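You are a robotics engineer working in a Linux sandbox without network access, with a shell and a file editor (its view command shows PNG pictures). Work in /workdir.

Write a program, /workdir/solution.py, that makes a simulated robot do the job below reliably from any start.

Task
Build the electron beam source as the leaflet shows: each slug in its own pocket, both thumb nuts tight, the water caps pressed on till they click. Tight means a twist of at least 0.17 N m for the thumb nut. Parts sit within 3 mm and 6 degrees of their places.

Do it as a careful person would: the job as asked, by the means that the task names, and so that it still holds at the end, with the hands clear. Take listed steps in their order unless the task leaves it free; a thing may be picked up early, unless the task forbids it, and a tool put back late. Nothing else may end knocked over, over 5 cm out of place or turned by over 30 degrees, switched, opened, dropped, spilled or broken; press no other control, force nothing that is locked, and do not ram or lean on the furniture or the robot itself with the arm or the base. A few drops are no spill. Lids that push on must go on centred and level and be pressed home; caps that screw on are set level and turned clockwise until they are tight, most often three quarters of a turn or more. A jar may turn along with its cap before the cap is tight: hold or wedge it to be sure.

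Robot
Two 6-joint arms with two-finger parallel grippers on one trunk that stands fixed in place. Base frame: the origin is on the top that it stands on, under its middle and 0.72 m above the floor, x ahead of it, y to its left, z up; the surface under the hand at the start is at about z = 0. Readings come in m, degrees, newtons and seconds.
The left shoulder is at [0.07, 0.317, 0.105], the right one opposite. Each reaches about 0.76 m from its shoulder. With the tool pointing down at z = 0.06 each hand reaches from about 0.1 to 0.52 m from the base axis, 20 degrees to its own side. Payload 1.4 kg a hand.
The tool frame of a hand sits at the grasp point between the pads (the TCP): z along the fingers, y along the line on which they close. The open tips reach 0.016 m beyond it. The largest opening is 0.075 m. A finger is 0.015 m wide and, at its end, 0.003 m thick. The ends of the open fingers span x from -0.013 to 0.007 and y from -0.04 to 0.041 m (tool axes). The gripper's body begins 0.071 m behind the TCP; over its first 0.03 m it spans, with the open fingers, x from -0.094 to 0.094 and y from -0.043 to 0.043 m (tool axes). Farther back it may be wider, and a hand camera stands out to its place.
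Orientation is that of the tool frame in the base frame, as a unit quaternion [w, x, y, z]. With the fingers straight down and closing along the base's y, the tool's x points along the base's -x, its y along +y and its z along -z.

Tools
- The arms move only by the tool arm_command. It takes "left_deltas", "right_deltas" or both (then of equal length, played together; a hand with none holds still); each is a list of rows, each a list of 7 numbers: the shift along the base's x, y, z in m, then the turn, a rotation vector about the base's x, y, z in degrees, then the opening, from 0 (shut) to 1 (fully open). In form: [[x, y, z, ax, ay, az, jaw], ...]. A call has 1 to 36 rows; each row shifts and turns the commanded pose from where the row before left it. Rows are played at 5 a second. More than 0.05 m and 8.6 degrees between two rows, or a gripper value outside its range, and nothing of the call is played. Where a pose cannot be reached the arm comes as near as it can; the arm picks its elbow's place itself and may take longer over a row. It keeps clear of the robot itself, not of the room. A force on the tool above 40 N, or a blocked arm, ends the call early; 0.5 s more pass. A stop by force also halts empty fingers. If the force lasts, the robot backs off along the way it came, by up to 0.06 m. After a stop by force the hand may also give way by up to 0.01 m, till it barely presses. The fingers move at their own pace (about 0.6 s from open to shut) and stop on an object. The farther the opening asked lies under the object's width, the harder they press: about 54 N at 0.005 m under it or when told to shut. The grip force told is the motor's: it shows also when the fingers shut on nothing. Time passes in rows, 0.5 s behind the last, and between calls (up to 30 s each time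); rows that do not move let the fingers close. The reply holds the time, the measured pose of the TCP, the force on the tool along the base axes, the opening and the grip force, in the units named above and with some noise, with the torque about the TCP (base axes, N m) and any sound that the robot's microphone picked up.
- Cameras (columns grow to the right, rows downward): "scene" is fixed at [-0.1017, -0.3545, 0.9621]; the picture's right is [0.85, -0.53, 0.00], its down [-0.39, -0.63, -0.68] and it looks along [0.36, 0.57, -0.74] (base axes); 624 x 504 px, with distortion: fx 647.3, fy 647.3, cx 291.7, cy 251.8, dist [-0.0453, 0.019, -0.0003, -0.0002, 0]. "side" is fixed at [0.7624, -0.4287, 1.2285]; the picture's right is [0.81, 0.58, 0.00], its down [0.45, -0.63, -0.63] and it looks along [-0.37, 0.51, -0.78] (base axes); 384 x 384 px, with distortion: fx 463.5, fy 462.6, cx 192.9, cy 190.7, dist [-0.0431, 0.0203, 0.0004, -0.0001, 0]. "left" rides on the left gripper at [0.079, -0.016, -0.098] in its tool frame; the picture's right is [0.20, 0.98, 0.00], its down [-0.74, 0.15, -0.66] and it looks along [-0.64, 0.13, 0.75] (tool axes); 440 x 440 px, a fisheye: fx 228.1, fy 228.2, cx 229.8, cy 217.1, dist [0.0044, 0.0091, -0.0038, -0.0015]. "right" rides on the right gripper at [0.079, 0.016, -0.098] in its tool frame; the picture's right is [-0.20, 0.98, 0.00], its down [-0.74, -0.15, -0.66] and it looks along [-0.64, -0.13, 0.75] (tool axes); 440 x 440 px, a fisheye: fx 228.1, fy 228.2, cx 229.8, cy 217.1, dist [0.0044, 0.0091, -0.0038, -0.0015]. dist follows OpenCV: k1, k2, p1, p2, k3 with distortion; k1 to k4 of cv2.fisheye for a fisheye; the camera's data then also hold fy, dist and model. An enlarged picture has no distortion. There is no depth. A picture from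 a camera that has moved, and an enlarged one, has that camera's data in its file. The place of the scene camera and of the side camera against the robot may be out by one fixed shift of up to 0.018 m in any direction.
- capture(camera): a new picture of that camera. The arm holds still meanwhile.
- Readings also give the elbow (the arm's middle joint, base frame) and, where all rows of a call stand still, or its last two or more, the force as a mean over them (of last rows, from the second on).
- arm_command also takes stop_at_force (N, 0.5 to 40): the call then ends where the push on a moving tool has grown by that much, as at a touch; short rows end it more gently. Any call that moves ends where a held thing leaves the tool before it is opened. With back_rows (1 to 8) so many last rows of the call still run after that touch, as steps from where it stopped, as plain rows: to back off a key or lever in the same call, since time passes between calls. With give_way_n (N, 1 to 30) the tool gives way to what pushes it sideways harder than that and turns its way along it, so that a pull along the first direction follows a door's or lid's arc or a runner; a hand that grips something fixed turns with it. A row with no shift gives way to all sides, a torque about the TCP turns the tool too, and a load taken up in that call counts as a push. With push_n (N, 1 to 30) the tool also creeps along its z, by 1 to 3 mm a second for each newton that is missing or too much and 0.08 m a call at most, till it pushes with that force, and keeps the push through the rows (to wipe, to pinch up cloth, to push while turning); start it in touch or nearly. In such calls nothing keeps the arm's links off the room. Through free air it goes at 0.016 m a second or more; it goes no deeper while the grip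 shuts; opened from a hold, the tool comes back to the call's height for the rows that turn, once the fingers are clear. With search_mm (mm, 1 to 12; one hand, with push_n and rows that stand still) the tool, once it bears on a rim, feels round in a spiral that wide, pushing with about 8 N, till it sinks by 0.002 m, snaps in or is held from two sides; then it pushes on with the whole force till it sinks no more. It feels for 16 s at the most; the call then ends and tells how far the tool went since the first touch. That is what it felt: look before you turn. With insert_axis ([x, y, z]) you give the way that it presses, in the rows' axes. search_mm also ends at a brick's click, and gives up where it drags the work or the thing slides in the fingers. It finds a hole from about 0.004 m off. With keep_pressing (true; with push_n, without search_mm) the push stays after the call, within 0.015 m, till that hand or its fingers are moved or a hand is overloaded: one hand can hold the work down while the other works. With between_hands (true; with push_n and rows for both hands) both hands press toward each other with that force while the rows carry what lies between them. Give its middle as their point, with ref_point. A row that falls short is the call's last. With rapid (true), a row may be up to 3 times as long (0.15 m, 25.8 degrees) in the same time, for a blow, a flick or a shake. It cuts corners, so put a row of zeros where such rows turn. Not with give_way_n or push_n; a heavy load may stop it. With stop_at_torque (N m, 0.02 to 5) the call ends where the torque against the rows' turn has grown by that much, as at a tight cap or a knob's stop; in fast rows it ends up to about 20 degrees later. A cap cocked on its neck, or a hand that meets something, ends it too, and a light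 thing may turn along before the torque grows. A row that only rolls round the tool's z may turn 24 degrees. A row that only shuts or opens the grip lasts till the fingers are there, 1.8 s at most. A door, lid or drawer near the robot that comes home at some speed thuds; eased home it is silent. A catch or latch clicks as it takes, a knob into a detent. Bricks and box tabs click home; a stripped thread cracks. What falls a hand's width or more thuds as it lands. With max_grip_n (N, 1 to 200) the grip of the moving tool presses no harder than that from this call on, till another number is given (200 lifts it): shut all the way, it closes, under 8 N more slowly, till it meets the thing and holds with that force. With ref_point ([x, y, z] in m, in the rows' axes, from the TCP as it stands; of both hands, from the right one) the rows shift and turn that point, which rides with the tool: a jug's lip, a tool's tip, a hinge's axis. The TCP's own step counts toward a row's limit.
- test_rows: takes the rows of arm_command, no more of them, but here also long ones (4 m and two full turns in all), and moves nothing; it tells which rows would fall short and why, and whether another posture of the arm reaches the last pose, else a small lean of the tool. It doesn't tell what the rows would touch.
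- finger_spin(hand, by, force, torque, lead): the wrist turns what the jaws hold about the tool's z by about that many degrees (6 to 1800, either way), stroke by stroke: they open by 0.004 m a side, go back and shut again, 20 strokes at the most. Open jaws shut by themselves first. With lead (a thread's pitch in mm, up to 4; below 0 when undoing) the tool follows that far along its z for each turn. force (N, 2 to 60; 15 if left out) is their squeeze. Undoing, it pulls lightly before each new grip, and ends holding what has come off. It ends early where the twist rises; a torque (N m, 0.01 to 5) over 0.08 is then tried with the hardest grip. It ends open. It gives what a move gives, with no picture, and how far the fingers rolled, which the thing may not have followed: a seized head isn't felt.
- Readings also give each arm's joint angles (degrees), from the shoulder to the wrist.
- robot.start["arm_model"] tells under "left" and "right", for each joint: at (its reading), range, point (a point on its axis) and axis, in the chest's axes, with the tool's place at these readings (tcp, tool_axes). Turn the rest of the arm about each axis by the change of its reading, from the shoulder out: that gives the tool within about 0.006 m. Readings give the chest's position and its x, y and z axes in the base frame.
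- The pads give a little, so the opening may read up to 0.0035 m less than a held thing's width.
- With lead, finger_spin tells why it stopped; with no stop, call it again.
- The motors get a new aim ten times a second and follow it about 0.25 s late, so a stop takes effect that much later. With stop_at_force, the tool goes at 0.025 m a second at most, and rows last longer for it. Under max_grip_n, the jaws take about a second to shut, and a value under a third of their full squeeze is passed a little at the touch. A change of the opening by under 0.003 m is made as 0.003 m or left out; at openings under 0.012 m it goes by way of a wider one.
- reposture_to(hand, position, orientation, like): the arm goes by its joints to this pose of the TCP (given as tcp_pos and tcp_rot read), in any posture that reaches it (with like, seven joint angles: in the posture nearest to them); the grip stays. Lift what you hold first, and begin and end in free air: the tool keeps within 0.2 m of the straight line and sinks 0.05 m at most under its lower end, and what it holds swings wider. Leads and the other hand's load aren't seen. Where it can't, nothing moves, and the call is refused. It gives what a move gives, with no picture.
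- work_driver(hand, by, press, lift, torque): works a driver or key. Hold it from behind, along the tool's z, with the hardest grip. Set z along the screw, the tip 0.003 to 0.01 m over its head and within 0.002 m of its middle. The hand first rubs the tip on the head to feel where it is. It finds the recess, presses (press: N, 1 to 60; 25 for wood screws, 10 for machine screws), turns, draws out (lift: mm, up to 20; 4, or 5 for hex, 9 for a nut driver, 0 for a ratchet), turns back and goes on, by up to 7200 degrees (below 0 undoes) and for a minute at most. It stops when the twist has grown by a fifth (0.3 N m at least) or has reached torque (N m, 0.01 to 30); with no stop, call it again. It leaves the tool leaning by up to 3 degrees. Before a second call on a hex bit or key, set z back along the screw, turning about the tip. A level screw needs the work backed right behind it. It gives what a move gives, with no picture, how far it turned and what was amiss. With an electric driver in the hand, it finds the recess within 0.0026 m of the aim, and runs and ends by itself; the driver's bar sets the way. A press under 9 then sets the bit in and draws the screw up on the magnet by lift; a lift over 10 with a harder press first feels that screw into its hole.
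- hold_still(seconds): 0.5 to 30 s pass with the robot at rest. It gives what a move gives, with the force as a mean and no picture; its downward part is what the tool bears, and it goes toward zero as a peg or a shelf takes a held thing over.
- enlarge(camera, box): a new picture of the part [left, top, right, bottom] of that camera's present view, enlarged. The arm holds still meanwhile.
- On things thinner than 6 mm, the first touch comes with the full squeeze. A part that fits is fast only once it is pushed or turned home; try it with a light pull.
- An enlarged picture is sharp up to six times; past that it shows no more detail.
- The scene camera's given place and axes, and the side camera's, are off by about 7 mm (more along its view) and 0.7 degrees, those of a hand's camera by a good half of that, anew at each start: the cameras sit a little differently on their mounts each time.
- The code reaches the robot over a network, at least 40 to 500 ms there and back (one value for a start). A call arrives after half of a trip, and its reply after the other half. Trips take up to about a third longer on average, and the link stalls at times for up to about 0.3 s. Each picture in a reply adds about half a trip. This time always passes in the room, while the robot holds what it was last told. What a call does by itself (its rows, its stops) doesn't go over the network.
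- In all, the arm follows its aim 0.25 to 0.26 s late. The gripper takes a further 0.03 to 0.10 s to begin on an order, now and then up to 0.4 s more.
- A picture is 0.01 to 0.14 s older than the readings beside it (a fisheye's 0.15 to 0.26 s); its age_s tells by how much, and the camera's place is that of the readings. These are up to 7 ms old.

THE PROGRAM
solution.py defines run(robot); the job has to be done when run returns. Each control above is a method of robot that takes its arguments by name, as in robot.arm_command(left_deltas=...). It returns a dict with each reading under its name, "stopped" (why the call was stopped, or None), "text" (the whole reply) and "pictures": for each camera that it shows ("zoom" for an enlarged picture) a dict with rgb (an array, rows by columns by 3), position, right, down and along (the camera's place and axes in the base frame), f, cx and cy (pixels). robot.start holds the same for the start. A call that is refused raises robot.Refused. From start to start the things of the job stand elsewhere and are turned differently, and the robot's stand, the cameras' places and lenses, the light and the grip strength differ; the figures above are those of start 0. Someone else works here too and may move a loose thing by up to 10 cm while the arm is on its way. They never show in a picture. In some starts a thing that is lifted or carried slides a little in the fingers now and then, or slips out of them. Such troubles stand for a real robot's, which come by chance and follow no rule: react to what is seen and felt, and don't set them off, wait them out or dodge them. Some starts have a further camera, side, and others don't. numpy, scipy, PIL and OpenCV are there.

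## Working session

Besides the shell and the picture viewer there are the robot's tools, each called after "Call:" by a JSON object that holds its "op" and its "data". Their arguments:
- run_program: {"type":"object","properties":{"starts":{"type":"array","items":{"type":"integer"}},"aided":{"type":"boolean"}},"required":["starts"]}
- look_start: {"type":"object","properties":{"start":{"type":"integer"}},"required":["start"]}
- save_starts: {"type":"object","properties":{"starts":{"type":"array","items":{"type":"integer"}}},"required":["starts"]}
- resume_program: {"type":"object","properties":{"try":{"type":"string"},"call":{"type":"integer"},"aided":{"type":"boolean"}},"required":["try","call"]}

Start 0 reads:
time: 0.0
left_tcp_pos: [0.1584, 0.5394, 0.1323]
left_tcp_rot: [-0.003, -0.002, 1.0, 0.004]
left_contact_force: [-0.7, 0.0, 0.3]
left_wrist_torque: [0.03, -0.03, 0.04]
left_width: 0.0751
left_grasp_force: 0.1
left_joint angles: [-59.0, 1.2, 0.0, 101.8, 76.8, 90.4, -58.8]
left_elbow: [0.0732, 0.3221, 0.369]
right_tcp_pos: [0.3984, -0.2971, 0.1312]
right_tcp_rot: [0.002, 0.002, 1.0, 0.002]
right_contact_force: [-0.2, -0.5, 0.9]
right_wrist_torque: [0.01, 0.02, 0.02]
right_width: 0.0751
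right_grasp_force: 0.1
right_joint angles: [0.3, 24.8, 0.0, 72.8, 82.2, 89.8, 0.5]
right_elbow: [0.1909, -0.2989, 0.3449]
chest position: [-0.0, 0.0, 0.1049]
chest axes: [[1.0, 0.0, 0.0], [0.0, 1.0, 0.0], [0.0, 0.0, 1.0]]
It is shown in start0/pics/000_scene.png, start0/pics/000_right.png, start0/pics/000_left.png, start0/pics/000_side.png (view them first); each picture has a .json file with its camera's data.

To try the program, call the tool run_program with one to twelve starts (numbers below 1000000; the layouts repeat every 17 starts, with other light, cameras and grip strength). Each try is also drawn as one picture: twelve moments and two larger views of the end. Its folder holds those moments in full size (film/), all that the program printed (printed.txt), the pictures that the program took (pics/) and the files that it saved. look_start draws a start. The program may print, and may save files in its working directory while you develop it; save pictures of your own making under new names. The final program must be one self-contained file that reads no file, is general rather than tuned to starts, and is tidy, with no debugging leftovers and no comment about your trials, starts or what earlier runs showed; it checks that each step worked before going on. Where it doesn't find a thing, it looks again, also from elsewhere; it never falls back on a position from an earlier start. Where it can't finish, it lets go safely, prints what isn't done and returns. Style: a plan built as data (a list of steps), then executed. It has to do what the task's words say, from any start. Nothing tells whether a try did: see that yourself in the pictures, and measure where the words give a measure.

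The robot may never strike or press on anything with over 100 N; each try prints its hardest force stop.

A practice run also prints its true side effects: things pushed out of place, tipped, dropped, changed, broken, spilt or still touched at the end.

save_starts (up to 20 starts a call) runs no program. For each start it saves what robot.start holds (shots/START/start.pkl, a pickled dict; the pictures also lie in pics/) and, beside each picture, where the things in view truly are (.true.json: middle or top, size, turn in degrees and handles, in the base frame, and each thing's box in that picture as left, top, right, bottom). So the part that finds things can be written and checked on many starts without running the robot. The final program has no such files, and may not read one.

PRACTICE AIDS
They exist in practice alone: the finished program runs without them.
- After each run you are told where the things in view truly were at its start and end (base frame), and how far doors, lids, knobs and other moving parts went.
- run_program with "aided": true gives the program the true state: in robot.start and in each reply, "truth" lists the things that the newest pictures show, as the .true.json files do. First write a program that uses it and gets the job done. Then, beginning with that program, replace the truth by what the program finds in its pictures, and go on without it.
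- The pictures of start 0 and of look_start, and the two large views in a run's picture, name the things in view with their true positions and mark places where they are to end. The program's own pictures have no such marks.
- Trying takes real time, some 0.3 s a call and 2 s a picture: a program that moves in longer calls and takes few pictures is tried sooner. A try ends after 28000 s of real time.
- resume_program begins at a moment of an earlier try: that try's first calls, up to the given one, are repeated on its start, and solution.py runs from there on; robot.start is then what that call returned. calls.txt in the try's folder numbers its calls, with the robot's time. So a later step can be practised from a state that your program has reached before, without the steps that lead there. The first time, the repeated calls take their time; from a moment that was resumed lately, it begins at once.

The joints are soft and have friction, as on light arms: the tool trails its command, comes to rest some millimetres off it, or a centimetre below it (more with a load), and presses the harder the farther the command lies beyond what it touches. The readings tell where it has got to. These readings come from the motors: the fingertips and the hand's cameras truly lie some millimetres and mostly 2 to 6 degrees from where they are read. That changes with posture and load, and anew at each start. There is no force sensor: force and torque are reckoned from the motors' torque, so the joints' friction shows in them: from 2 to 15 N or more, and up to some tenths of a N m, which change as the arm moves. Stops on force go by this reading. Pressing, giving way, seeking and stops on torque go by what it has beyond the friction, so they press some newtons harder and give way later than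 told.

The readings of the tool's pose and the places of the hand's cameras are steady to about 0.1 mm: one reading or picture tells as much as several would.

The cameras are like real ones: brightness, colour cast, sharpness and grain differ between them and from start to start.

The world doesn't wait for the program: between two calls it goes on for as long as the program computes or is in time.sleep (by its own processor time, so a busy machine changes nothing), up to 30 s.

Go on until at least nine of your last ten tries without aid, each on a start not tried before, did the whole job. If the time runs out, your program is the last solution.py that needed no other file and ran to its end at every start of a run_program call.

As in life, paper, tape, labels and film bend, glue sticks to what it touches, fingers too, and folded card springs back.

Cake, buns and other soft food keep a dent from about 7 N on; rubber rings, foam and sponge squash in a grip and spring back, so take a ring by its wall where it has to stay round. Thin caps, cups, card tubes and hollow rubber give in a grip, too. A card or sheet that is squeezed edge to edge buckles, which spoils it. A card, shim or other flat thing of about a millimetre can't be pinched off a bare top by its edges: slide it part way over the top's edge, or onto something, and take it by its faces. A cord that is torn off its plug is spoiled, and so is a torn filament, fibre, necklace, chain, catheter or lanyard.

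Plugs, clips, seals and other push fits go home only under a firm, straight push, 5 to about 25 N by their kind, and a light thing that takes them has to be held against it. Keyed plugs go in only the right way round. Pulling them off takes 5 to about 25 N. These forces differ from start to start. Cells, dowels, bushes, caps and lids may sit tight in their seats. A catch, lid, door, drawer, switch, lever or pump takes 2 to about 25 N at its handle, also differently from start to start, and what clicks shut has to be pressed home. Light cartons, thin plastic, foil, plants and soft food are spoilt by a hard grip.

```bash
cd /workdir; ls -laR . | head -50; cat start0/pics/*.json; nproc; free -g; python3 -c "import cv2, numpy, scipy; print(cv2.__version__, numpy.__version__, scipy.__version__)"; pip list 2>/dev/null
```

```text
.:
total 16
drwxr-xr-x  4 agent agent 4096 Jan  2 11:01 .
drwxr-xr-x 22 root  root  4096 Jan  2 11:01 ..
drwxr-xr-x  2 agent agent 4096 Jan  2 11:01 pics
drwxr-xr-x  3 agent agent 4096 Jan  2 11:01 start0

./pics:
total 8
drwxr-xr-x 2 agent agent 4096 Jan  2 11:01 .
drwxr-xr-x 4 agent agent 4096 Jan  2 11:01 ..

./start0:
total 12
drwxr-xr-x 3 agent agent 4096 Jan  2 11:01 .
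drwxr-xr-x 4 agent agent 4096 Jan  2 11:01 ..
drwxr-xr-x 2 agent agent 4096 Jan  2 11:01 pics

./start0/pics:
total 1160
drwxr-xr-x 2 agent agent   4096 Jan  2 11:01 .
drwxr-xr-x 3 agent agent   4096 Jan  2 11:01 ..
-rw-r--r-- 1 agent agent    268 Jan  1  1970 000_left.json
-rw-r--r-- 1 agent agent 276708 Jan  1  1970 000_left.png
-rw-r--r-- 1 agent agent    276 Jan  1  1970 000_right.json
-rw-r--r-- 1 agent agent 231757 Jan  1  1970 000_right.png
-rw-r--r-- 1 agent agent    278 Jan  1  1970 000_scene.json
-rw-r--r-- 1 agent agent 412952 Jan  1  1970 000_scene.png
-rw-r--r-- 1 agent agent    276 Jan  1  1970 000_side.json
-rw-r--r-- 1 agent agent 237050 Jan  1  1970 000_side.png
{"position": [0.0811, 0.5231, 0.23], "right": [-0.2065, 0.9784, 0.0097], "down": [0.741, 0.15, 0.6545], "along": [0.639, 0.1424, -0.756], "f": 228.1, "cx": 229.8, "cy": 217.1, "fy": 228.2, "dist": [0.0044, 0.0091, -0.0038, -0.0015], "model": "fisheye", "age_s": 0.209}{"position": [0.3192, -0.2815, 0.2295], "right": [0.2057, 0.9786, 0.0062], "down": [0.7363, -0.159, 0.6577], "along": [0.6446, -0.1307, -0.7533], "f": 228.1, "cx": 229.8, "cy": 217.1, "fy": 228.2, "dist": [0.0044, 0.0091, -0.0038, -0.0015], "model": "fisheye", "age_s": 0.239}{"position": [-0.1017, -0.3545, 0.9621], "right": [0.8495, -0.5276, 0.0], "down": [-0.389, -0.6264, -0.6755], "along": [0.3564, 0.5738, -0.7374], "f": 647.3, "cx": 291.7, "cy": 251.8, "fy": 647.3, "dist": [-0.0453, 0.019, -0.0003, -0.0002, 0], "model": "radial", "age_s": 0.132}{"position": [0.7624, -0.4287, 1.2285], "right": [0.8138, 0.5812, 0.0], "down": [0.452, -0.6329, -0.6286], "along": [-0.3654, 0.5116, -0.7777], "f": 463.5, "cx": 192.9, "cy": 190.7, "fy": 462.6, "dist": [-0.0431, 0.0203, 0.0004, -0.0001, 0], "model": "radial", "age_s": 0.123}2
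               total        used        free      shared  buff/cache   available
Mem:               3           0           3           0           0           3
Swap:              0           0           0
4.12.0 2.3.5 1.16.1
```

View /workdir/start0/pics/000_scene.png

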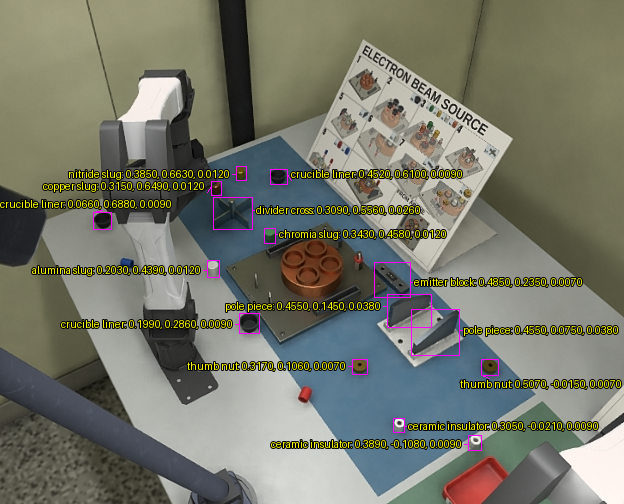

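View /workdir/start0/pics/000_right.png

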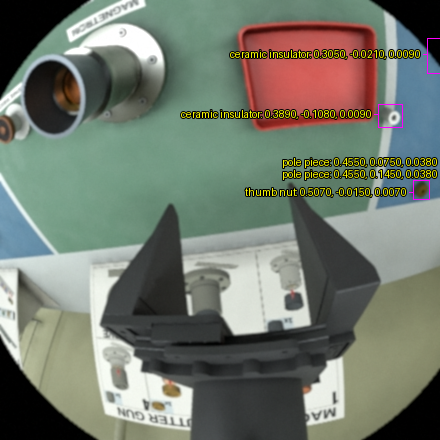

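View /workdir/start0/pics/000_left.png

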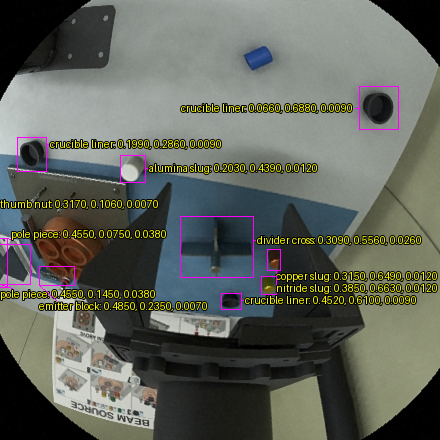

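View /workdir/start0/pics/000_side.png

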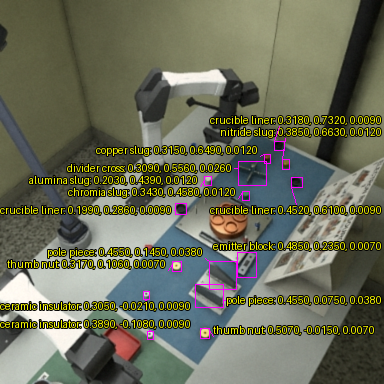

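Call:
{"op": "save_starts", "data": {"starts": [0,1,2,3,4,5,6,7,8,9,10,11,12,13,14,15,16]}}

```text
shots/0: start.pkl, pics/000_scene.true.json, pics/000_right.true.json, pics/000_left.true.json, pics/000_side.true.json
shots/1: start.pkl, pics/000_scene.true.json, pics/000_right.true.json, pics/000_left.true.json, pics/000_side.true.json
shots/2: start.pkl, pics/000_scene.true.json, pics/000_right.true.json, pics/000_left.true.json, pics/000_side.true.json
shots/3: start.pkl, pics/000_scene.true.json, pics/000_right.true.json, pics/000_left.true.json, pics/000_side.true.json
shots/4: start.pkl, pics/000_scene.true.json, pics/000_right.true.json, pics/000_left.true.json, pics/000_side.true.json
shots/5: start.pkl, pics/000_scene.true.json, pics/000_right.true.json, pics/000_left.true.json, pics/000_side.true.json
shots/6: start.pkl, pics/000_scene.true.json, pics/000_right.true.json, pics/000_left.true.json, pics/000_side.true.json
shots/7: start.pkl, pics/000_scene.true.json, pics/000_right.true.json, pics/000_left.true.json, pics/000_side.true.json
shots/8: start.pkl, pics/000_scene.true.json, pics/000_right.true.json, pics/000_left.true.json, pics/000_side.true.json
shots/9: start.pkl, pics/000_scene.true.json, pics/000_right.true.json, pics/000_left.true.json, pics/000_side.true.json
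shots/10: start.pkl, pics/000_scene.true.json, pics/000_right.true.json, pics/000_left.true.json, pics/000_side.true.json
shots/11: start.pkl, pics/000_scene.true.json, pics/000_right.true.json, pics/000_left.true.json, pics/000_side.true.json
shots/12: start.pkl, pics/000_scene.true.json, pics/000_right.true.json, pics/000_left.true.json, pics/000_side.true.json
shots/13: start.pkl, pics/000_scene.true.json, pics/000_right.true.json, pics/000_left.true.json, pics/000_side.true.json
shots/14: start.pkl, pics/000_scene.true.json, pics/000_right.true.json, pics/000_left.true.json, pics/000_side.true.json
shots/15: start.pkl, pics/000_scene.true.json, pics/000_right.true.json, pics/000_left.true.json, pics/000_side.true.json
shots/16: start.pkl, pics/000_scene.true.json, pics/000_right.true.json, pics/000_left.true.json, pics/000_side.true.json
```

```bash
cd /workdir; cat > solution.py <<'EOF'
import numpy as np, cv2
def run(robot):
    print({k:(v if k not in('pictures',) else list(v)) for k,v in robot.start.items()})
    boxes=[[300,30,530,270],[340,50,440,150],[410,80,510,180],[320,100,420,200],[390,140,490,240],[300,140,400,240],[370,180,470,280],[215,215,385,355],[360,250,470,380]]
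    for i,b in enumerate(boxes):
        r=robot.enlarge(camera='scene',box=b)
        p=r['pictures']['zoom']
        print(p['rgb'].shape,{k:v for k,v in p.items() if k!='rgb'})
    print(r['text'])
    print(r.keys())
EOF
```

```text
(no output)
```

Call:
{"op": "run_program", "data": {"starts": [0], "aided": true}}

```text
start 0: the program ran to its end; ended at 4 s after 9 calls; force stops 0; side effects: none; picture: runs/002_start0/film.png
truly, at the start (base frame, m): crucible liner middle [0.452, 0.61, 0.009], turned -100.0 degrees; copper slug middle [0.315, 0.649, 0.012], turned -141.0 degrees; crucible liner middle [0.199, 0.286, 0.009], turned 119.0 degrees; alumina slug middle [0.203, 0.439, 0.012], turned -143.0 degrees; crucible liner middle [0.066, 0.688, 0.009], turned 26.0 degrees; nitride slug middle [0.385, 0.663, 0.012], turned 68.0 degrees; crucible liner middle [0.318, 0.732, 0.009], turned -101.0 degrees; chromia slug middle [0.343, 0.458, 0.012], turned -47.0 degrees; divider cross middle [0.309, 0.556, 0.026], turned 11.0 degrees; pole piece middle [0.455, 0.145, 0.038], turned -90.0 degrees; pole piece middle [0.455, 0.075, 0.038], turned 90.0 degrees; ceramic insulator middle [0.305, -0.021, 0.009], turned -143.0 degrees; ceramic insulator middle [0.389, -0.108, 0.009], turned 91.0 degrees; emitter block middle [0.485, 0.235, 0.007], turned -86.0 degrees; thumb nut middle [0.507, -0.015, 0.007], turned 11.0 degrees; thumb nut middle [0.317, 0.106, 0.007], turned -125.0 degrees
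truly, at the end (base frame, m): crucible liner middle [0.452, 0.61, 0.009], turned -100.0 degrees; copper slug middle [0.315, 0.649, 0.012], turned -141.0 degrees; crucible liner middle [0.199, 0.286, 0.009], turned 119.0 degrees; alumina slug middle [0.203, 0.439, 0.012], turned -143.0 degrees; crucible liner middle [0.066, 0.688, 0.009], turned 26.0 degrees; nitride slug middle [0.385, 0.663, 0.012], turned 68.0 degrees; crucible liner middle [0.318, 0.732, 0.009], turned -101.0 degrees; chromia slug middle [0.343, 0.458, 0.012], turned -47.0 degrees; divider cross middle [0.309, 0.556, 0.026], turned 11.0 degrees; pole piece middle [0.455, 0.145, 0.038], turned -90.0 degrees; pole piece middle [0.455, 0.075, 0.038], turned 90.0 degrees; ceramic insulator middle [0.305, -0.021, 0.009], turned -143.0 degrees; ceramic insulator middle [0.389, -0.108, 0.009], turned 91.0 degrees; emitter block middle [0.485, 0.235, 0.007], turned -86.0 degrees; thumb nut middle [0.507, -0.015, 0.007], turned 11.0 degrees; thumb nut middle [0.317, 0.106, 0.007], turned -125.0 degrees
ol_axes': [[-1.0, 0.003, -0.0028], [0.003, 1.0, 0.0041], [0.0028, 0.004, -1.0]]}}}
(503, 624, 3) {'position': array([-0.1017, -0.3545,  0.9621]), 'right': array([ 0.8495, -0.5276,  0.    ]), 'down': array([-0.389 , -0.6264, -0.6755]), 'along': array([ 0.3564,  0.5738, -0.7374]), 'f': 1343.4, 'cx': 53.4, 'cy': 465.0, 'age_s': 0.125}
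(503, 624, 3) {'position': array([-0.1017, -0.3545,  0.9621]), 'right': array([ 0.8495, -0.5276,  0.    ]), 'down': array([-0.389 , -0.6264, -0.6755]), 'along': array([ 0.3564,  0.5738, -0.7374]), 'f': 3221.2, 'cx': -179.7, 'cy': 1010.2, 'age_s': 0.134}
(503, 624, 3) {'position': array([-0.1017, -0.3545,  0.9621]), 'right': array([ 0.8495, -0.5276,  0.    ]), 'down': array([-0.389 , -0.6264, -0.6755]), 'along': array([ 0.3564,  0.5738, -0.7374]), 'f': 3215.7, 'cx': -529.1, 'cy': 860.1, 'age_s': 0.134}
(503, 624, 3) {'position': array([-0.1017, -0.3545,  0.9621]), 'right': array([ 0.8495, -0.5276,  0.    ]), 'down': array([-0.389 , -0.6264, -0.6755]), 'along': array([ 0.3564,  0.5738, -0.7374]), 'f': 3235.0, 'cx': -80.9, 'cy': 761.8, 'age_s': 0.137}
(503, 624, 3) {'position': array([-0.1017, -0.3545,  0.9621]), 'right': array([ 0.8495, -0.5276,  0.    ]), 'down': array([-0.389 , -0.6264, -0.6755]), 'along': array([ 0.3564,  0.5738, -0.7374]), 'f': 3237.8, 'cx': -432.9, 'cy': 562.1, 'age_s': 0.126}
(503, 624, 3) {'position': array([-0.1017, -0.3545,  0.9621]), 'right': array([ 0.8495, -0.5276,  0.    ]), 'down': array([-0.389 , -0.6264, -0.6755]), 'along': array([ 0.3564,  0.5738, -0.7374]), 'f': 3248.9, 'cx': 18.6, 'cy': 562.3, 'age_s': 0.122}
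(503, 624, 3) {'position': array([-0.1017, -0.3545,  0.9621]), 'right': array([ 0.8495, -0.5276,  0.    ]), 'down': array([-0.389 , -0.6264, -0.6755]), 'along': array([ 0.3564,  0.5738, -0.7374]), 'f': 3243.4, 'cx': -333.0, 'cy': 361.1, 'age_s': 0.122}
(503, 624, 3) {'position': array([-0.1017, -0.3545,  0.9621]), 'right': array([ 0.8495, -0.5276,  0.    ]), 'down': array([-0.389 , -0.6264, -0.6755]), 'along': array([ 0.3564,  0.5738, -0.7374]), 'f': 2321.3, 'cx': 282.1, 'cy': 132.1, 'age_s': 0.111}
(503, 624, 3) {'position': array([-0.1017, -0.3545,  0.9621]), 'right': array([ 0.8495, -0.5276,  0.    ]), 'down': array([-0.389 , -0.6264, -0.6755]), 'along': array([ 0.3564,  0.5738, -0.7374]), 'f': 2491.5, 'cx': -164.7, 'cy': 6.9, 'age_s': 0.121}
3.85 times; it has an f, cx and cy of its own
dict_keys(['stopped', 'text', '3.85 times; it has an f, cx and cy of its own', 'truth', 'pictures'])
```

```bash
cd /workdir; ls -R runs/002_start0 | head -60; cat runs/002_start0/printed.txt | head -c 12000; cat runs/002_start0/calls.txt
```

```text
runs/002_start0:
calls.txt
film
film.png
pics
printed.txt
solution.py

runs/002_start0/film:
00_0s.png
01_0s.png
02_0s.png
03_0s.png
04_0s.png
05_0s.png
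06_4s.png
07_4s.png
08_4s.png
09_4s.png
10_4s.png
11_4s.png

runs/002_start0/pics:
000_left.json
000_left.png
000_right.json
000_right.png
000_scene.json
000_scene.png
000_side.json
000_side.png
001_zoom.json
001_zoom.png
002_zoom.json
002_zoom.png
003_zoom.json
003_zoom.png
004_zoom.json
004_zoom.png
005_zoom.json
005_zoom.png
006_zoom.json
006_zoom.png
007_zoom.json
007_zoom.png
008_zoom.json
008_zoom.png
009_zoom.json
009_zoom.png
{'stopped': None, 'text': 'time: 0.0\nleft_tcp_pos: [0.1584, 0.5394, 0.1323]\nleft_tcp_rot: [-0.003, -0.002, 1.0, 0.004]\nleft_contact_force: [-0.7, 0.0, 0.3]\nleft_wrist_torque: [0.03, -0.03, 0.04]\nleft_width: 0.0751\nleft_grasp_force: 0.1\nleft_joint angles: [-59.0, 1.2, 0.0, 101.8, 76.8, 90.4, -58.8]\nleft_elbow: [0.0732, 0.3221, 0.369]\nright_tcp_pos: [0.3984, -0.2971, 0.1312]\nright_tcp_rot: [0.002, 0.002, 1.0, 0.002]\nright_contact_force: [-0.2, -0.5, 0.9]\nright_wrist_torque: [0.01, 0.02, 0.02]\nright_width: 0.0751\nright_grasp_force: 0.1\nright_joint angles: [0.3, 24.8, 0.0, 72.8, 82.2, 89.8, 0.5]\nright_elbow: [0.1909, -0.2989, 0.3449]\nchest position: [-0.0, 0.0, 0.1049]\nchest axes: [[1.0, 0.0, 0.0], [0.0, 1.0, 0.0], [0.0, 0.0, 1.0]]', 'time': 0.0, 'left_tcp_pos': [0.1584, 0.5394, 0.1323], 'left_tcp_rot': [-0.003, -0.002, 1.0, 0.004], 'left_contact_force': [-0.7, 0.0, 0.3], 'left_wrist_torque': [0.03, -0.03, 0.04], 'left_width': 0.0751, 'left_grasp_force': 0.1, 'left_joint angles': [-59.0, 1.2, 0.0, 101.8, 76.8, 90.4, -58.8], 'left_elbow': [0.0732, 0.3221, 0.369], 'right_tcp_pos': [0.3984, -0.2971, 0.1312], 'right_tcp_rot': [0.002, 0.002, 1.0, 0.002], 'right_contact_force': [-0.2, -0.5, 0.9], 'right_wrist_torque': [0.01, 0.02, 0.02], 'right_width': 0.0751, 'right_grasp_force': 0.1, 'right_joint angles': [0.3, 24.8, 0.0, 72.8, 82.2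, 89.8, 0.5], 'right_elbow': [0.1909, -0.2989, 0.3449], 'chest position': [-0.0, 0.0, 0.1049], 'chest axes': [[1.0, 0.0, 0.0], [0.0, 1.0, 0.0], [0.0, 0.0, 1.0]], 'truth': [{'name': 'crucible liner', 'centre': [0.452, 0.61, 0.009], 'size': [0.037, 0.037, 0.017], 'yaw': -100.0, 'tilt': 0, 'foot_top_z': [0.0, 0.017]}, {'name': 'copper slug', 'centre': [0.315, 0.649, 0.012], 'size': [0.022, 0.022, 0.024], 'yaw': -141.0, 'tilt': 0, 'foot_top_z': [0.0, 0.024]}, {'name': 'crucible liner', 'centre': [0.199, 0.286, 0.009], 'size': [0.037, 0.037, 0.017], 'yaw': 119.0, 'tilt': 0, 'foot_top_z': [0.0, 0.017]}, {'name': 'alumina slug', 'centre': [0.203, 0.439, 0.012], 'size': [0.022, 0.022, 0.024], 'yaw': -143.0, 'tilt': 0, 'foot_top_z': [0.0, 0.024]}, {'name': 'crucible liner', 'centre': [0.066, 0.688, 0.009], 'size': [0.037, 0.037, 0.017], 'yaw': 26.0, 'tilt': 0, 'foot_top_z': [0.0, 0.017]}, {'name': 'nitride slug', 'centre': [0.385, 0.663, 0.012], 'size': [0.022, 0.022, 0.024], 'yaw': 68.0, 'tilt': 0, 'foot_top_z': [0.0, 0.024]}, {'name': 'crucible liner', 'centre': [0.318, 0.732, 0.009], 'size': [0.037, 0.037, 0.017], 'yaw': -101.0, 'tilt': 0, 'foot_top_z': [0.0, 0.017]}, {'name': 'chromia slug', 'centre': [0.343, 0.458, 0.012], 'size': [0.022, 0.022, 0.024], 'yaw': -47.0, 'tilt': 0, 'foot_top_z': [0.0, 0.024]}, {'name': 'divider cross', 'centre': [0.309, 0.556, 0.026], 'size': [0.1, 0.1, 0.052], 'yaw': 11.0, 'tilt': 0, 'foot_top_z': [0.0, 0.052]}, {'name': 'pole piece', 'centre': [0.455, 0.145, 0.038], 'size': [0.008, 0.09, 0.066], 'yaw': -90.0, 'tilt': 0, 'foot_top_z': [0.005, 0.071]}, {'name': 'pole piece', 'centre': [0.455, 0.075, 0.038], 'size': [0.008, 0.09, 0.066], 'yaw': 90.0, 'tilt': 0, 'foot_top_z': [0.005, 0.071]}, {'name': 'ceramic insulator', 'centre': [0.305, -0.021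, 0.009], 'size': [0.016, 0.016, 0.018], 'yaw': -143.0, 'tilt': 0, 'foot_top_z': [0.0, 0.018]}, {'name': 'ceramic insulator', 'centre': [0.389, -0.108, 0.009], 'size': [0.016, 0.016, 0.018], 'yaw': 91.0, 'tilt': 0, 'foot_top_z': [0.0, 0.018]}, {'name': 'emitter block', 'centre': [0.485, 0.235, 0.007], 'size': [0.08, 0.022, 0.014], 'yaw': -86.0, 'tilt': 0, 'foot_top_z': [0.0, 0.014]}, {'name': 'thumb nut', 'centre': [0.507, -0.015, 0.007], 'size': [0.025, 0.025, 0.013], 'yaw': 11.0, 'tilt': 0, 'foot_top_z': [0.0, 0.013]}, {'name': 'thumb nut', 'centre': [0.317, 0.106, 0.007], 'size': [0.025, 0.025, 0.013], 'yaw': -125.0, 'tilt': 0, 'foot_top_z': [0.0, 0.013]}], 'pictures': ['scene', 'right', 'left', 'side'], 'arm_model': {'left': {'at': [-59.0, 1.2, 0.01, 101.77, 76.81, 90.42, -58.77], 'range': [[-148.0, 173.0], [-88.0, 118.0], [0.0, 0.0], [2.0, 175.0], [-88.0, 88.0], [2.0, 178.0], [-118.0, 118.0]], 'point': [[0.06, 0.3, -0.0409], [0.0703, 0.3171, 0.0], [0.0703, 0.3171, 0.0], [0.0732, 0.3219, 0.264], [0.2031, 0.5381, 0.2674], [0.2236, 0.5722, 0.1936], [0.2031, 0.5386, 0.1581]], 'axis': [[0.0, 0.0, -1.0], [-0.8572, 0.5151, 0.0], [0.0, 0.0, 0.0], [-0.8572, 0.5151, 0.0], [-0.8572, 0.5151, 0.0], [0.5151, 0.8571, 0.0037], [0.0044, -0.007, 1.0]], 'slides': [False, False, False, False, False, False, False], 'tcp': [0.1585, 0.5393, 0.0273], 'tool_axes': [[-1.0, -0.0041, 0.0044], [-0.004, 1.0, 0.007], [-0.0044, 0.007, -1.0]]}, 'right': {'at': [0.3, 24.81, 0.0, 72.84, 82.18, 89.77, 0.47], 'range': [[-148.0, 173.0], [-88.0, 118.0], [0.0, 0.0], [2.0, 175.0], [-88.0, 88.0], [2.0, 178.0], [-118.0, 118.0]], 'point': [[0.06, -0.3, -0.0409], [0.08, -0.2999, 0.0], [0.08, -0.2999, 0.0], [0.1908, -0.2993, 0.2397], [0.4416, -0.298, 0.2665], [0.4813, -0.2978, 0.1926], [0.4419, -0.2979, 0.1572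]], 'axis': [[0.0, 0.0, 1.0], [-0.0052, 1.0, 0.0], [0.0, 0.0, 0.0], [-0.0052, 1.0, 0.0], [-0.0052, 1.0, 0.0], [-1.0, -0.0052, -0.0029], [0.0028, 0.004, -1.0]], 'slides': [False, False, False, False, False, False, False], 'tcp': [0.3983, -0.2972, 0.0261], 'tool_axes': [[-1.0, 0.003, -0.0028], [0.003, 1.0, 0.0041], [0.0028, 0.004, -1.0]]}}}
(503, 624, 3) {'position': array([-0.1017, -0.3545,  0.9621]), 'right': array([ 0.8495, -0.5276,  0.    ]), 'down': array([-0.389 , -0.6264, -0.6755]), 'along': array([ 0.3564,  0.5738, -0.7374]), 'f': 1343.4, 'cx': 53.4, 'cy': 465.0, 'age_s': 0.125}
(503, 624, 3) {'position': array([-0.1017, -0.3545,  0.9621]), 'right': array([ 0.8495, -0.5276,  0.    ]), 'down': array([-0.389 , -0.6264, -0.6755]), 'along': array([ 0.3564,  0.5738, -0.7374]), 'f': 3221.2, 'cx': -179.7, 'cy': 1010.2, 'age_s': 0.134}
(503, 624, 3) {'position': array([-0.1017, -0.3545,  0.9621]), 'right': array([ 0.8495, -0.5276,  0.    ]), 'down': array([-0.389 , -0.6264, -0.6755]), 'along': array([ 0.3564,  0.5738, -0.7374]), 'f': 3215.7, 'cx': -529.1, 'cy': 860.1, 'age_s': 0.134}
(503, 624, 3) {'position': array([-0.1017, -0.3545,  0.9621]), 'right': array([ 0.8495, -0.5276,  0.    ]), 'down': array([-0.389 , -0.6264, -0.6755]), 'along': array([ 0.3564,  0.5738, -0.7374]), 'f': 3235.0, 'cx': -80.9, 'cy': 761.8, 'age_s': 0.137}
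(503, 624, 3) {'position': array([-0.1017, -0.3545,  0.9621]), 'right': array([ 0.8495, -0.5276,  0.    ]), 'down': array([-0.389 , -0.6264, -0.6755]), 'along': array([ 0.3564,  0.5738, -0.7374]), 'f': 3237.8, 'cx': -432.9, 'cy': 562.1, 'age_s': 0.126}
(503, 624, 3) {'position': array([-0.1017, -0.3545,  0.9621]), 'right': array([ 0.8495, -0.5276,  0.    ]), 'down': array([-0.389 , -0.6264, -0.6755]), 'along': array([ 0.3564,  0.5738, -0.7374]), 'f': 3248.9, 'cx': 18.6, 'cy': 562.3, 'age_s': 0.122}
(503, 624, 3) {'position': array([-0.1017, -0.3545,  0.9621]), 'right': array([ 0.8495, -0.5276,  0.    ]), 'down': array([-0.389 , -0.6264, -0.6755]), 'along': array([ 0.3564,  0.5738, -0.7374]), 'f': 3243.4, 'cx': -333.0, 'cy': 361.1, 'age_s': 0.122}
(503, 624, 3) {'position': array([-0.1017, -0.3545,  0.9621]), 'right': array([ 0.8495, -0.5276,  0.    ]), 'down': array([-0.389 , -0.6264, -0.6755]), 'along': array([ 0.3564,  0.5738, -0.7374]), 'f': 2321.3, 'cx': 282.1, 'cy': 132.1, 'age_s': 0.111}
(503, 624, 3) {'position': array([-0.1017, -0.3545,  0.9621]), 'right': array([ 0.8495, -0.5276,  0.    ]), 'down': array([-0.389 , -0.6264, -0.6755]), 'along': array([ 0.3564,  0.5738, -0.7374]), 'f': 2491.5, 'cx': -164.7, 'cy': 6.9, 'age_s': 0.121}
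3.85 times; it has an f, cx and cy of its own
dict_keys(['stopped', 'text', '3.85 times; it has an f, cx and cy of its own', 'truth', 'pictures'])
1 0.2 s enlarge
2 0.6 s enlarge
3 1.0 s enlarge
4 1.4 s enlarge
5 1.8 s enlarge
6 2.3 s enlarge
7 2.7 s enlarge
8 3.0 s enlarge
9 3.5 s enlarge
```

View /workdir/runs/002_start0/pics/001_zoom.png

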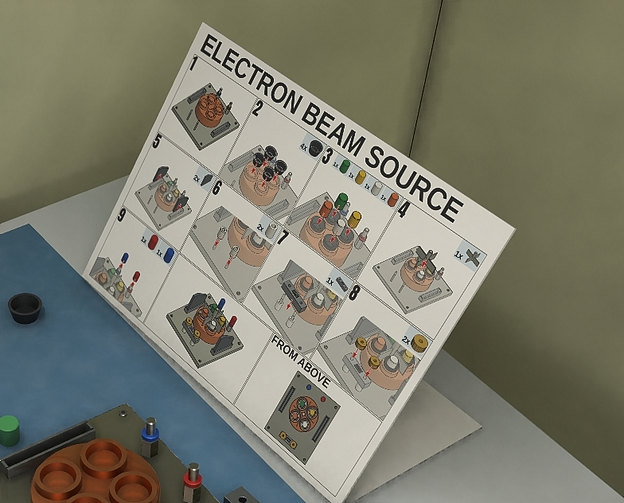

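View /workdir/runs/002_start0/pics/002_zoom.png

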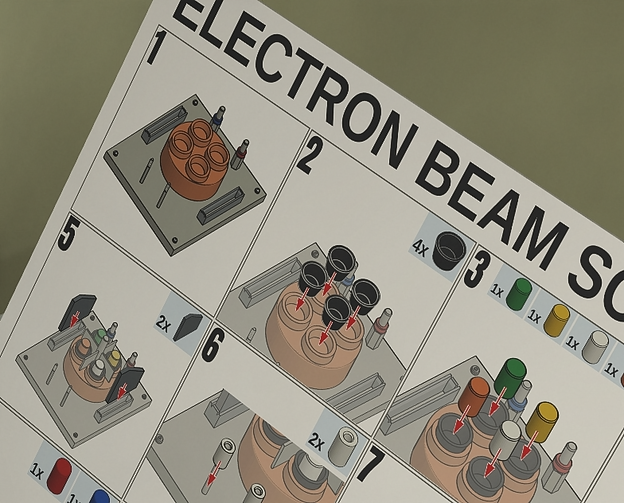

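View /workdir/runs/002_start0/pics/008_zoom.png

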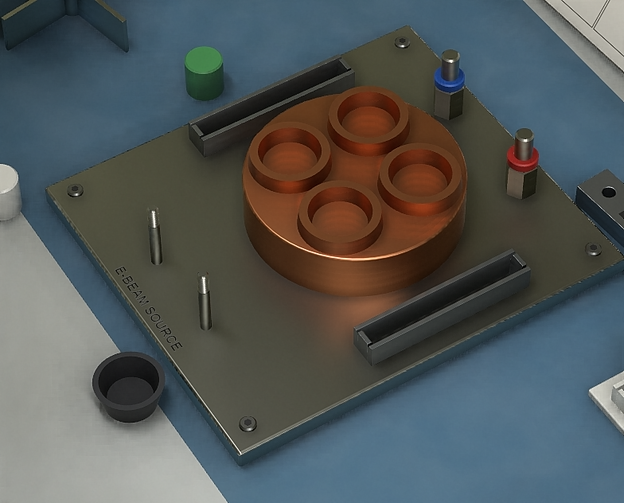

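View /workdir/runs/002_start0/film.png

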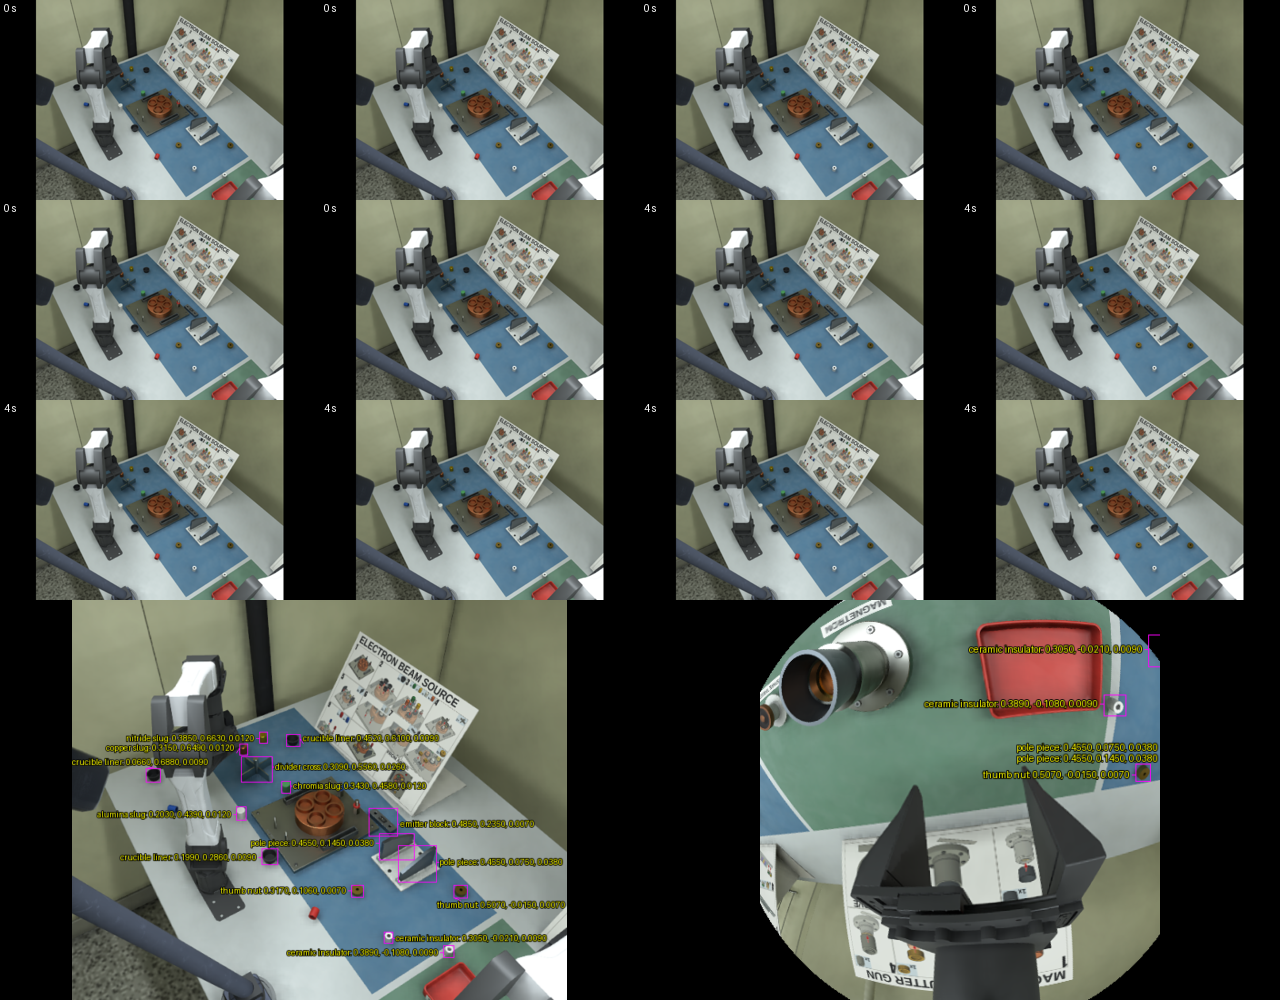

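```bash
cd /workdir; python3 -c "
import cv2,numpy as np
ims=[cv2.imread(f'runs/002_start0/pics/00{i}_zoom.png') for i in (3,4,5,6,7,9)]
cv2.imwrite('pics/a.png',np.vstack([np.hstack(ims[:3]),np.hstack(ims[3:])]))
import glob
for k,rng in enumerate([range(0,6),range(6,12),range(12,17)]):
    ims=[cv2.imread(f'shots/{i}/pics/000_scene.png') for i in rng]
    while len(ims)<6: ims.append(ims[0]*0)
    ims=[cv2.resize(i,(624,504)) for i in ims]
    cv2.imwrite(f'pics/s{k}.png',np.vstack([np.hstack(ims[:3]),np.hstack(ims[3:])]))
"; ls shots/1/pics; cat shots/1/pics/000_scene.true.json
```

```text
000_left.json
000_left.png
000_left.true.json
000_right.json
000_right.png
000_right.true.json
000_scene.json
000_scene.png
000_scene.true.json
000_side.json
000_side.png
000_side.true.json
{"time_s": 0.0, "things": [{"name": "crucible liner", "centre": [0.205, -0.057, 0.009], "size": [0.037, 0.037, 0.017], "yaw": 11.0, "tilt": 0, "foot_top_z": [0.0, 0.017], "box": [235, 246, 256, 263]}, {"name": "copper slug", "centre": [0.407, 0.22, 0.012], "size": [0.022, 0.022, 0.024], "yaw": -86.0, "tilt": 0, "foot_top_z": [0.0, 0.024], "box": [418, 316, 434, 336]}, {"name": "crucible liner", "centre": [0.486, 0.183, 0.009], "size": [0.037, 0.037, 0.017], "yaw": -22.0, "tilt": 0, "foot_top_z": [0.0, 0.017], "box": [404, 355, 429, 379]}, {"name": "alumina slug", "centre": [0.199, 0.092, 0.012], "size": [0.022, 0.022, 0.024], "yaw": -80.0, "tilt": 0, "foot_top_z": [0.0, 0.024], "box": [320, 239, 333, 256]}, {"name": "crucible liner", "centre": [0.269, 0.307, 0.009], "size": [0.037, 0.037, 0.017], "yaw": 16.0, "tilt": 0, "foot_top_z": [0.0, 0.017], "box": [443, 256, 456, 275]}, {"name": "nitride slug", "centre": [0.34, 0.169, 0.012], "size": [0.022, 0.022, 0.024], "yaw": -175.0, "tilt": 0, "foot_top_z":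 [0.0, 0.024], "box": [378, 289, 393, 308]}, {"name": "crucible liner", "centre": [0.265, 0.385, 0.009], "size": [0.037, 0.037, 0.017], "yaw": 85.0, "tilt": 0, "foot_top_z": [0.0, 0.017]}, {"name": "chromia slug", "centre": [0.45, 0.364, 0.012], "size": [0.022, 0.022, 0.024], "yaw": 158.0, "tilt": 0, "foot_top_z": [0.0, 0.024], "box": [515, 330, 534, 350]}, {"name": "divider cross", "centre": [0.163, 0.187, 0.026], "size": [0.1, 0.1, 0.052], "yaw": 0.0, "tilt": 0, "foot_top_z": [0.0, 0.052], "box": [347, 211, 401, 254]}, {"name": "pole piece", "centre": [0.455, -0.155, 0.038], "size": [0.008, 0.09, 0.066], "yaw": -90.0, "tilt": 0, "foot_top_z": [0.005, 0.071], "box": [178, 318, 188, 392]}, {"name": "pole piece", "centre": [0.455, -0.225, 0.038], "size": [0.008, 0.09, 0.066], "yaw": 90.0, "tilt": 0, "foot_top_z": [0.005, 0.071], "box": [122, 335, 143, 396]}, {"name": "ceramic insulator", "centre": [0.511, -0.075, 0.009], "size": [0.016, 0.016, 0.018], "yaw": 150.0, "tilt": 0, "foot_top_z": [0.0, 0.018], "box": [233, 387, 246, 405]}, {"name": "ceramic insulator", "centre": [0.196, -0.16, 0.009], "size": [0.016, 0.016, 0.018], "yaw": -77.0, "tilt": 0, "foot_top_z": [0.0, 0.018], "box": [183, 249, 193, 263]}, {"name": "emitter block", "centre": [0.534, -0.334, 0.007], "size": [0.08, 0.022, 0.014], "yaw": -166.0, "tilt": 0, "foot_top_z": [0.0, 0.014], "box": [40, 397, 61, 455]}, {"name": "thumb nut", "centre": [0.274, -0.243, 0.007], "size": [0.025, 0.025, 0.013], "yaw": -67.0, "tilt": 0, "foot_top_z": [0.0, 0.013], "box": [129, 282, 145, 296]}, {"name": "thumb nut", "centre": [0.218, -0.108, 0.007], "size": [0.025, 0.025, 0.013], "yaw": 94.0, "tilt": 0, "foot_top_z": [0.0, 0.013], "box": [210, 256, 224, 269]}]}
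```

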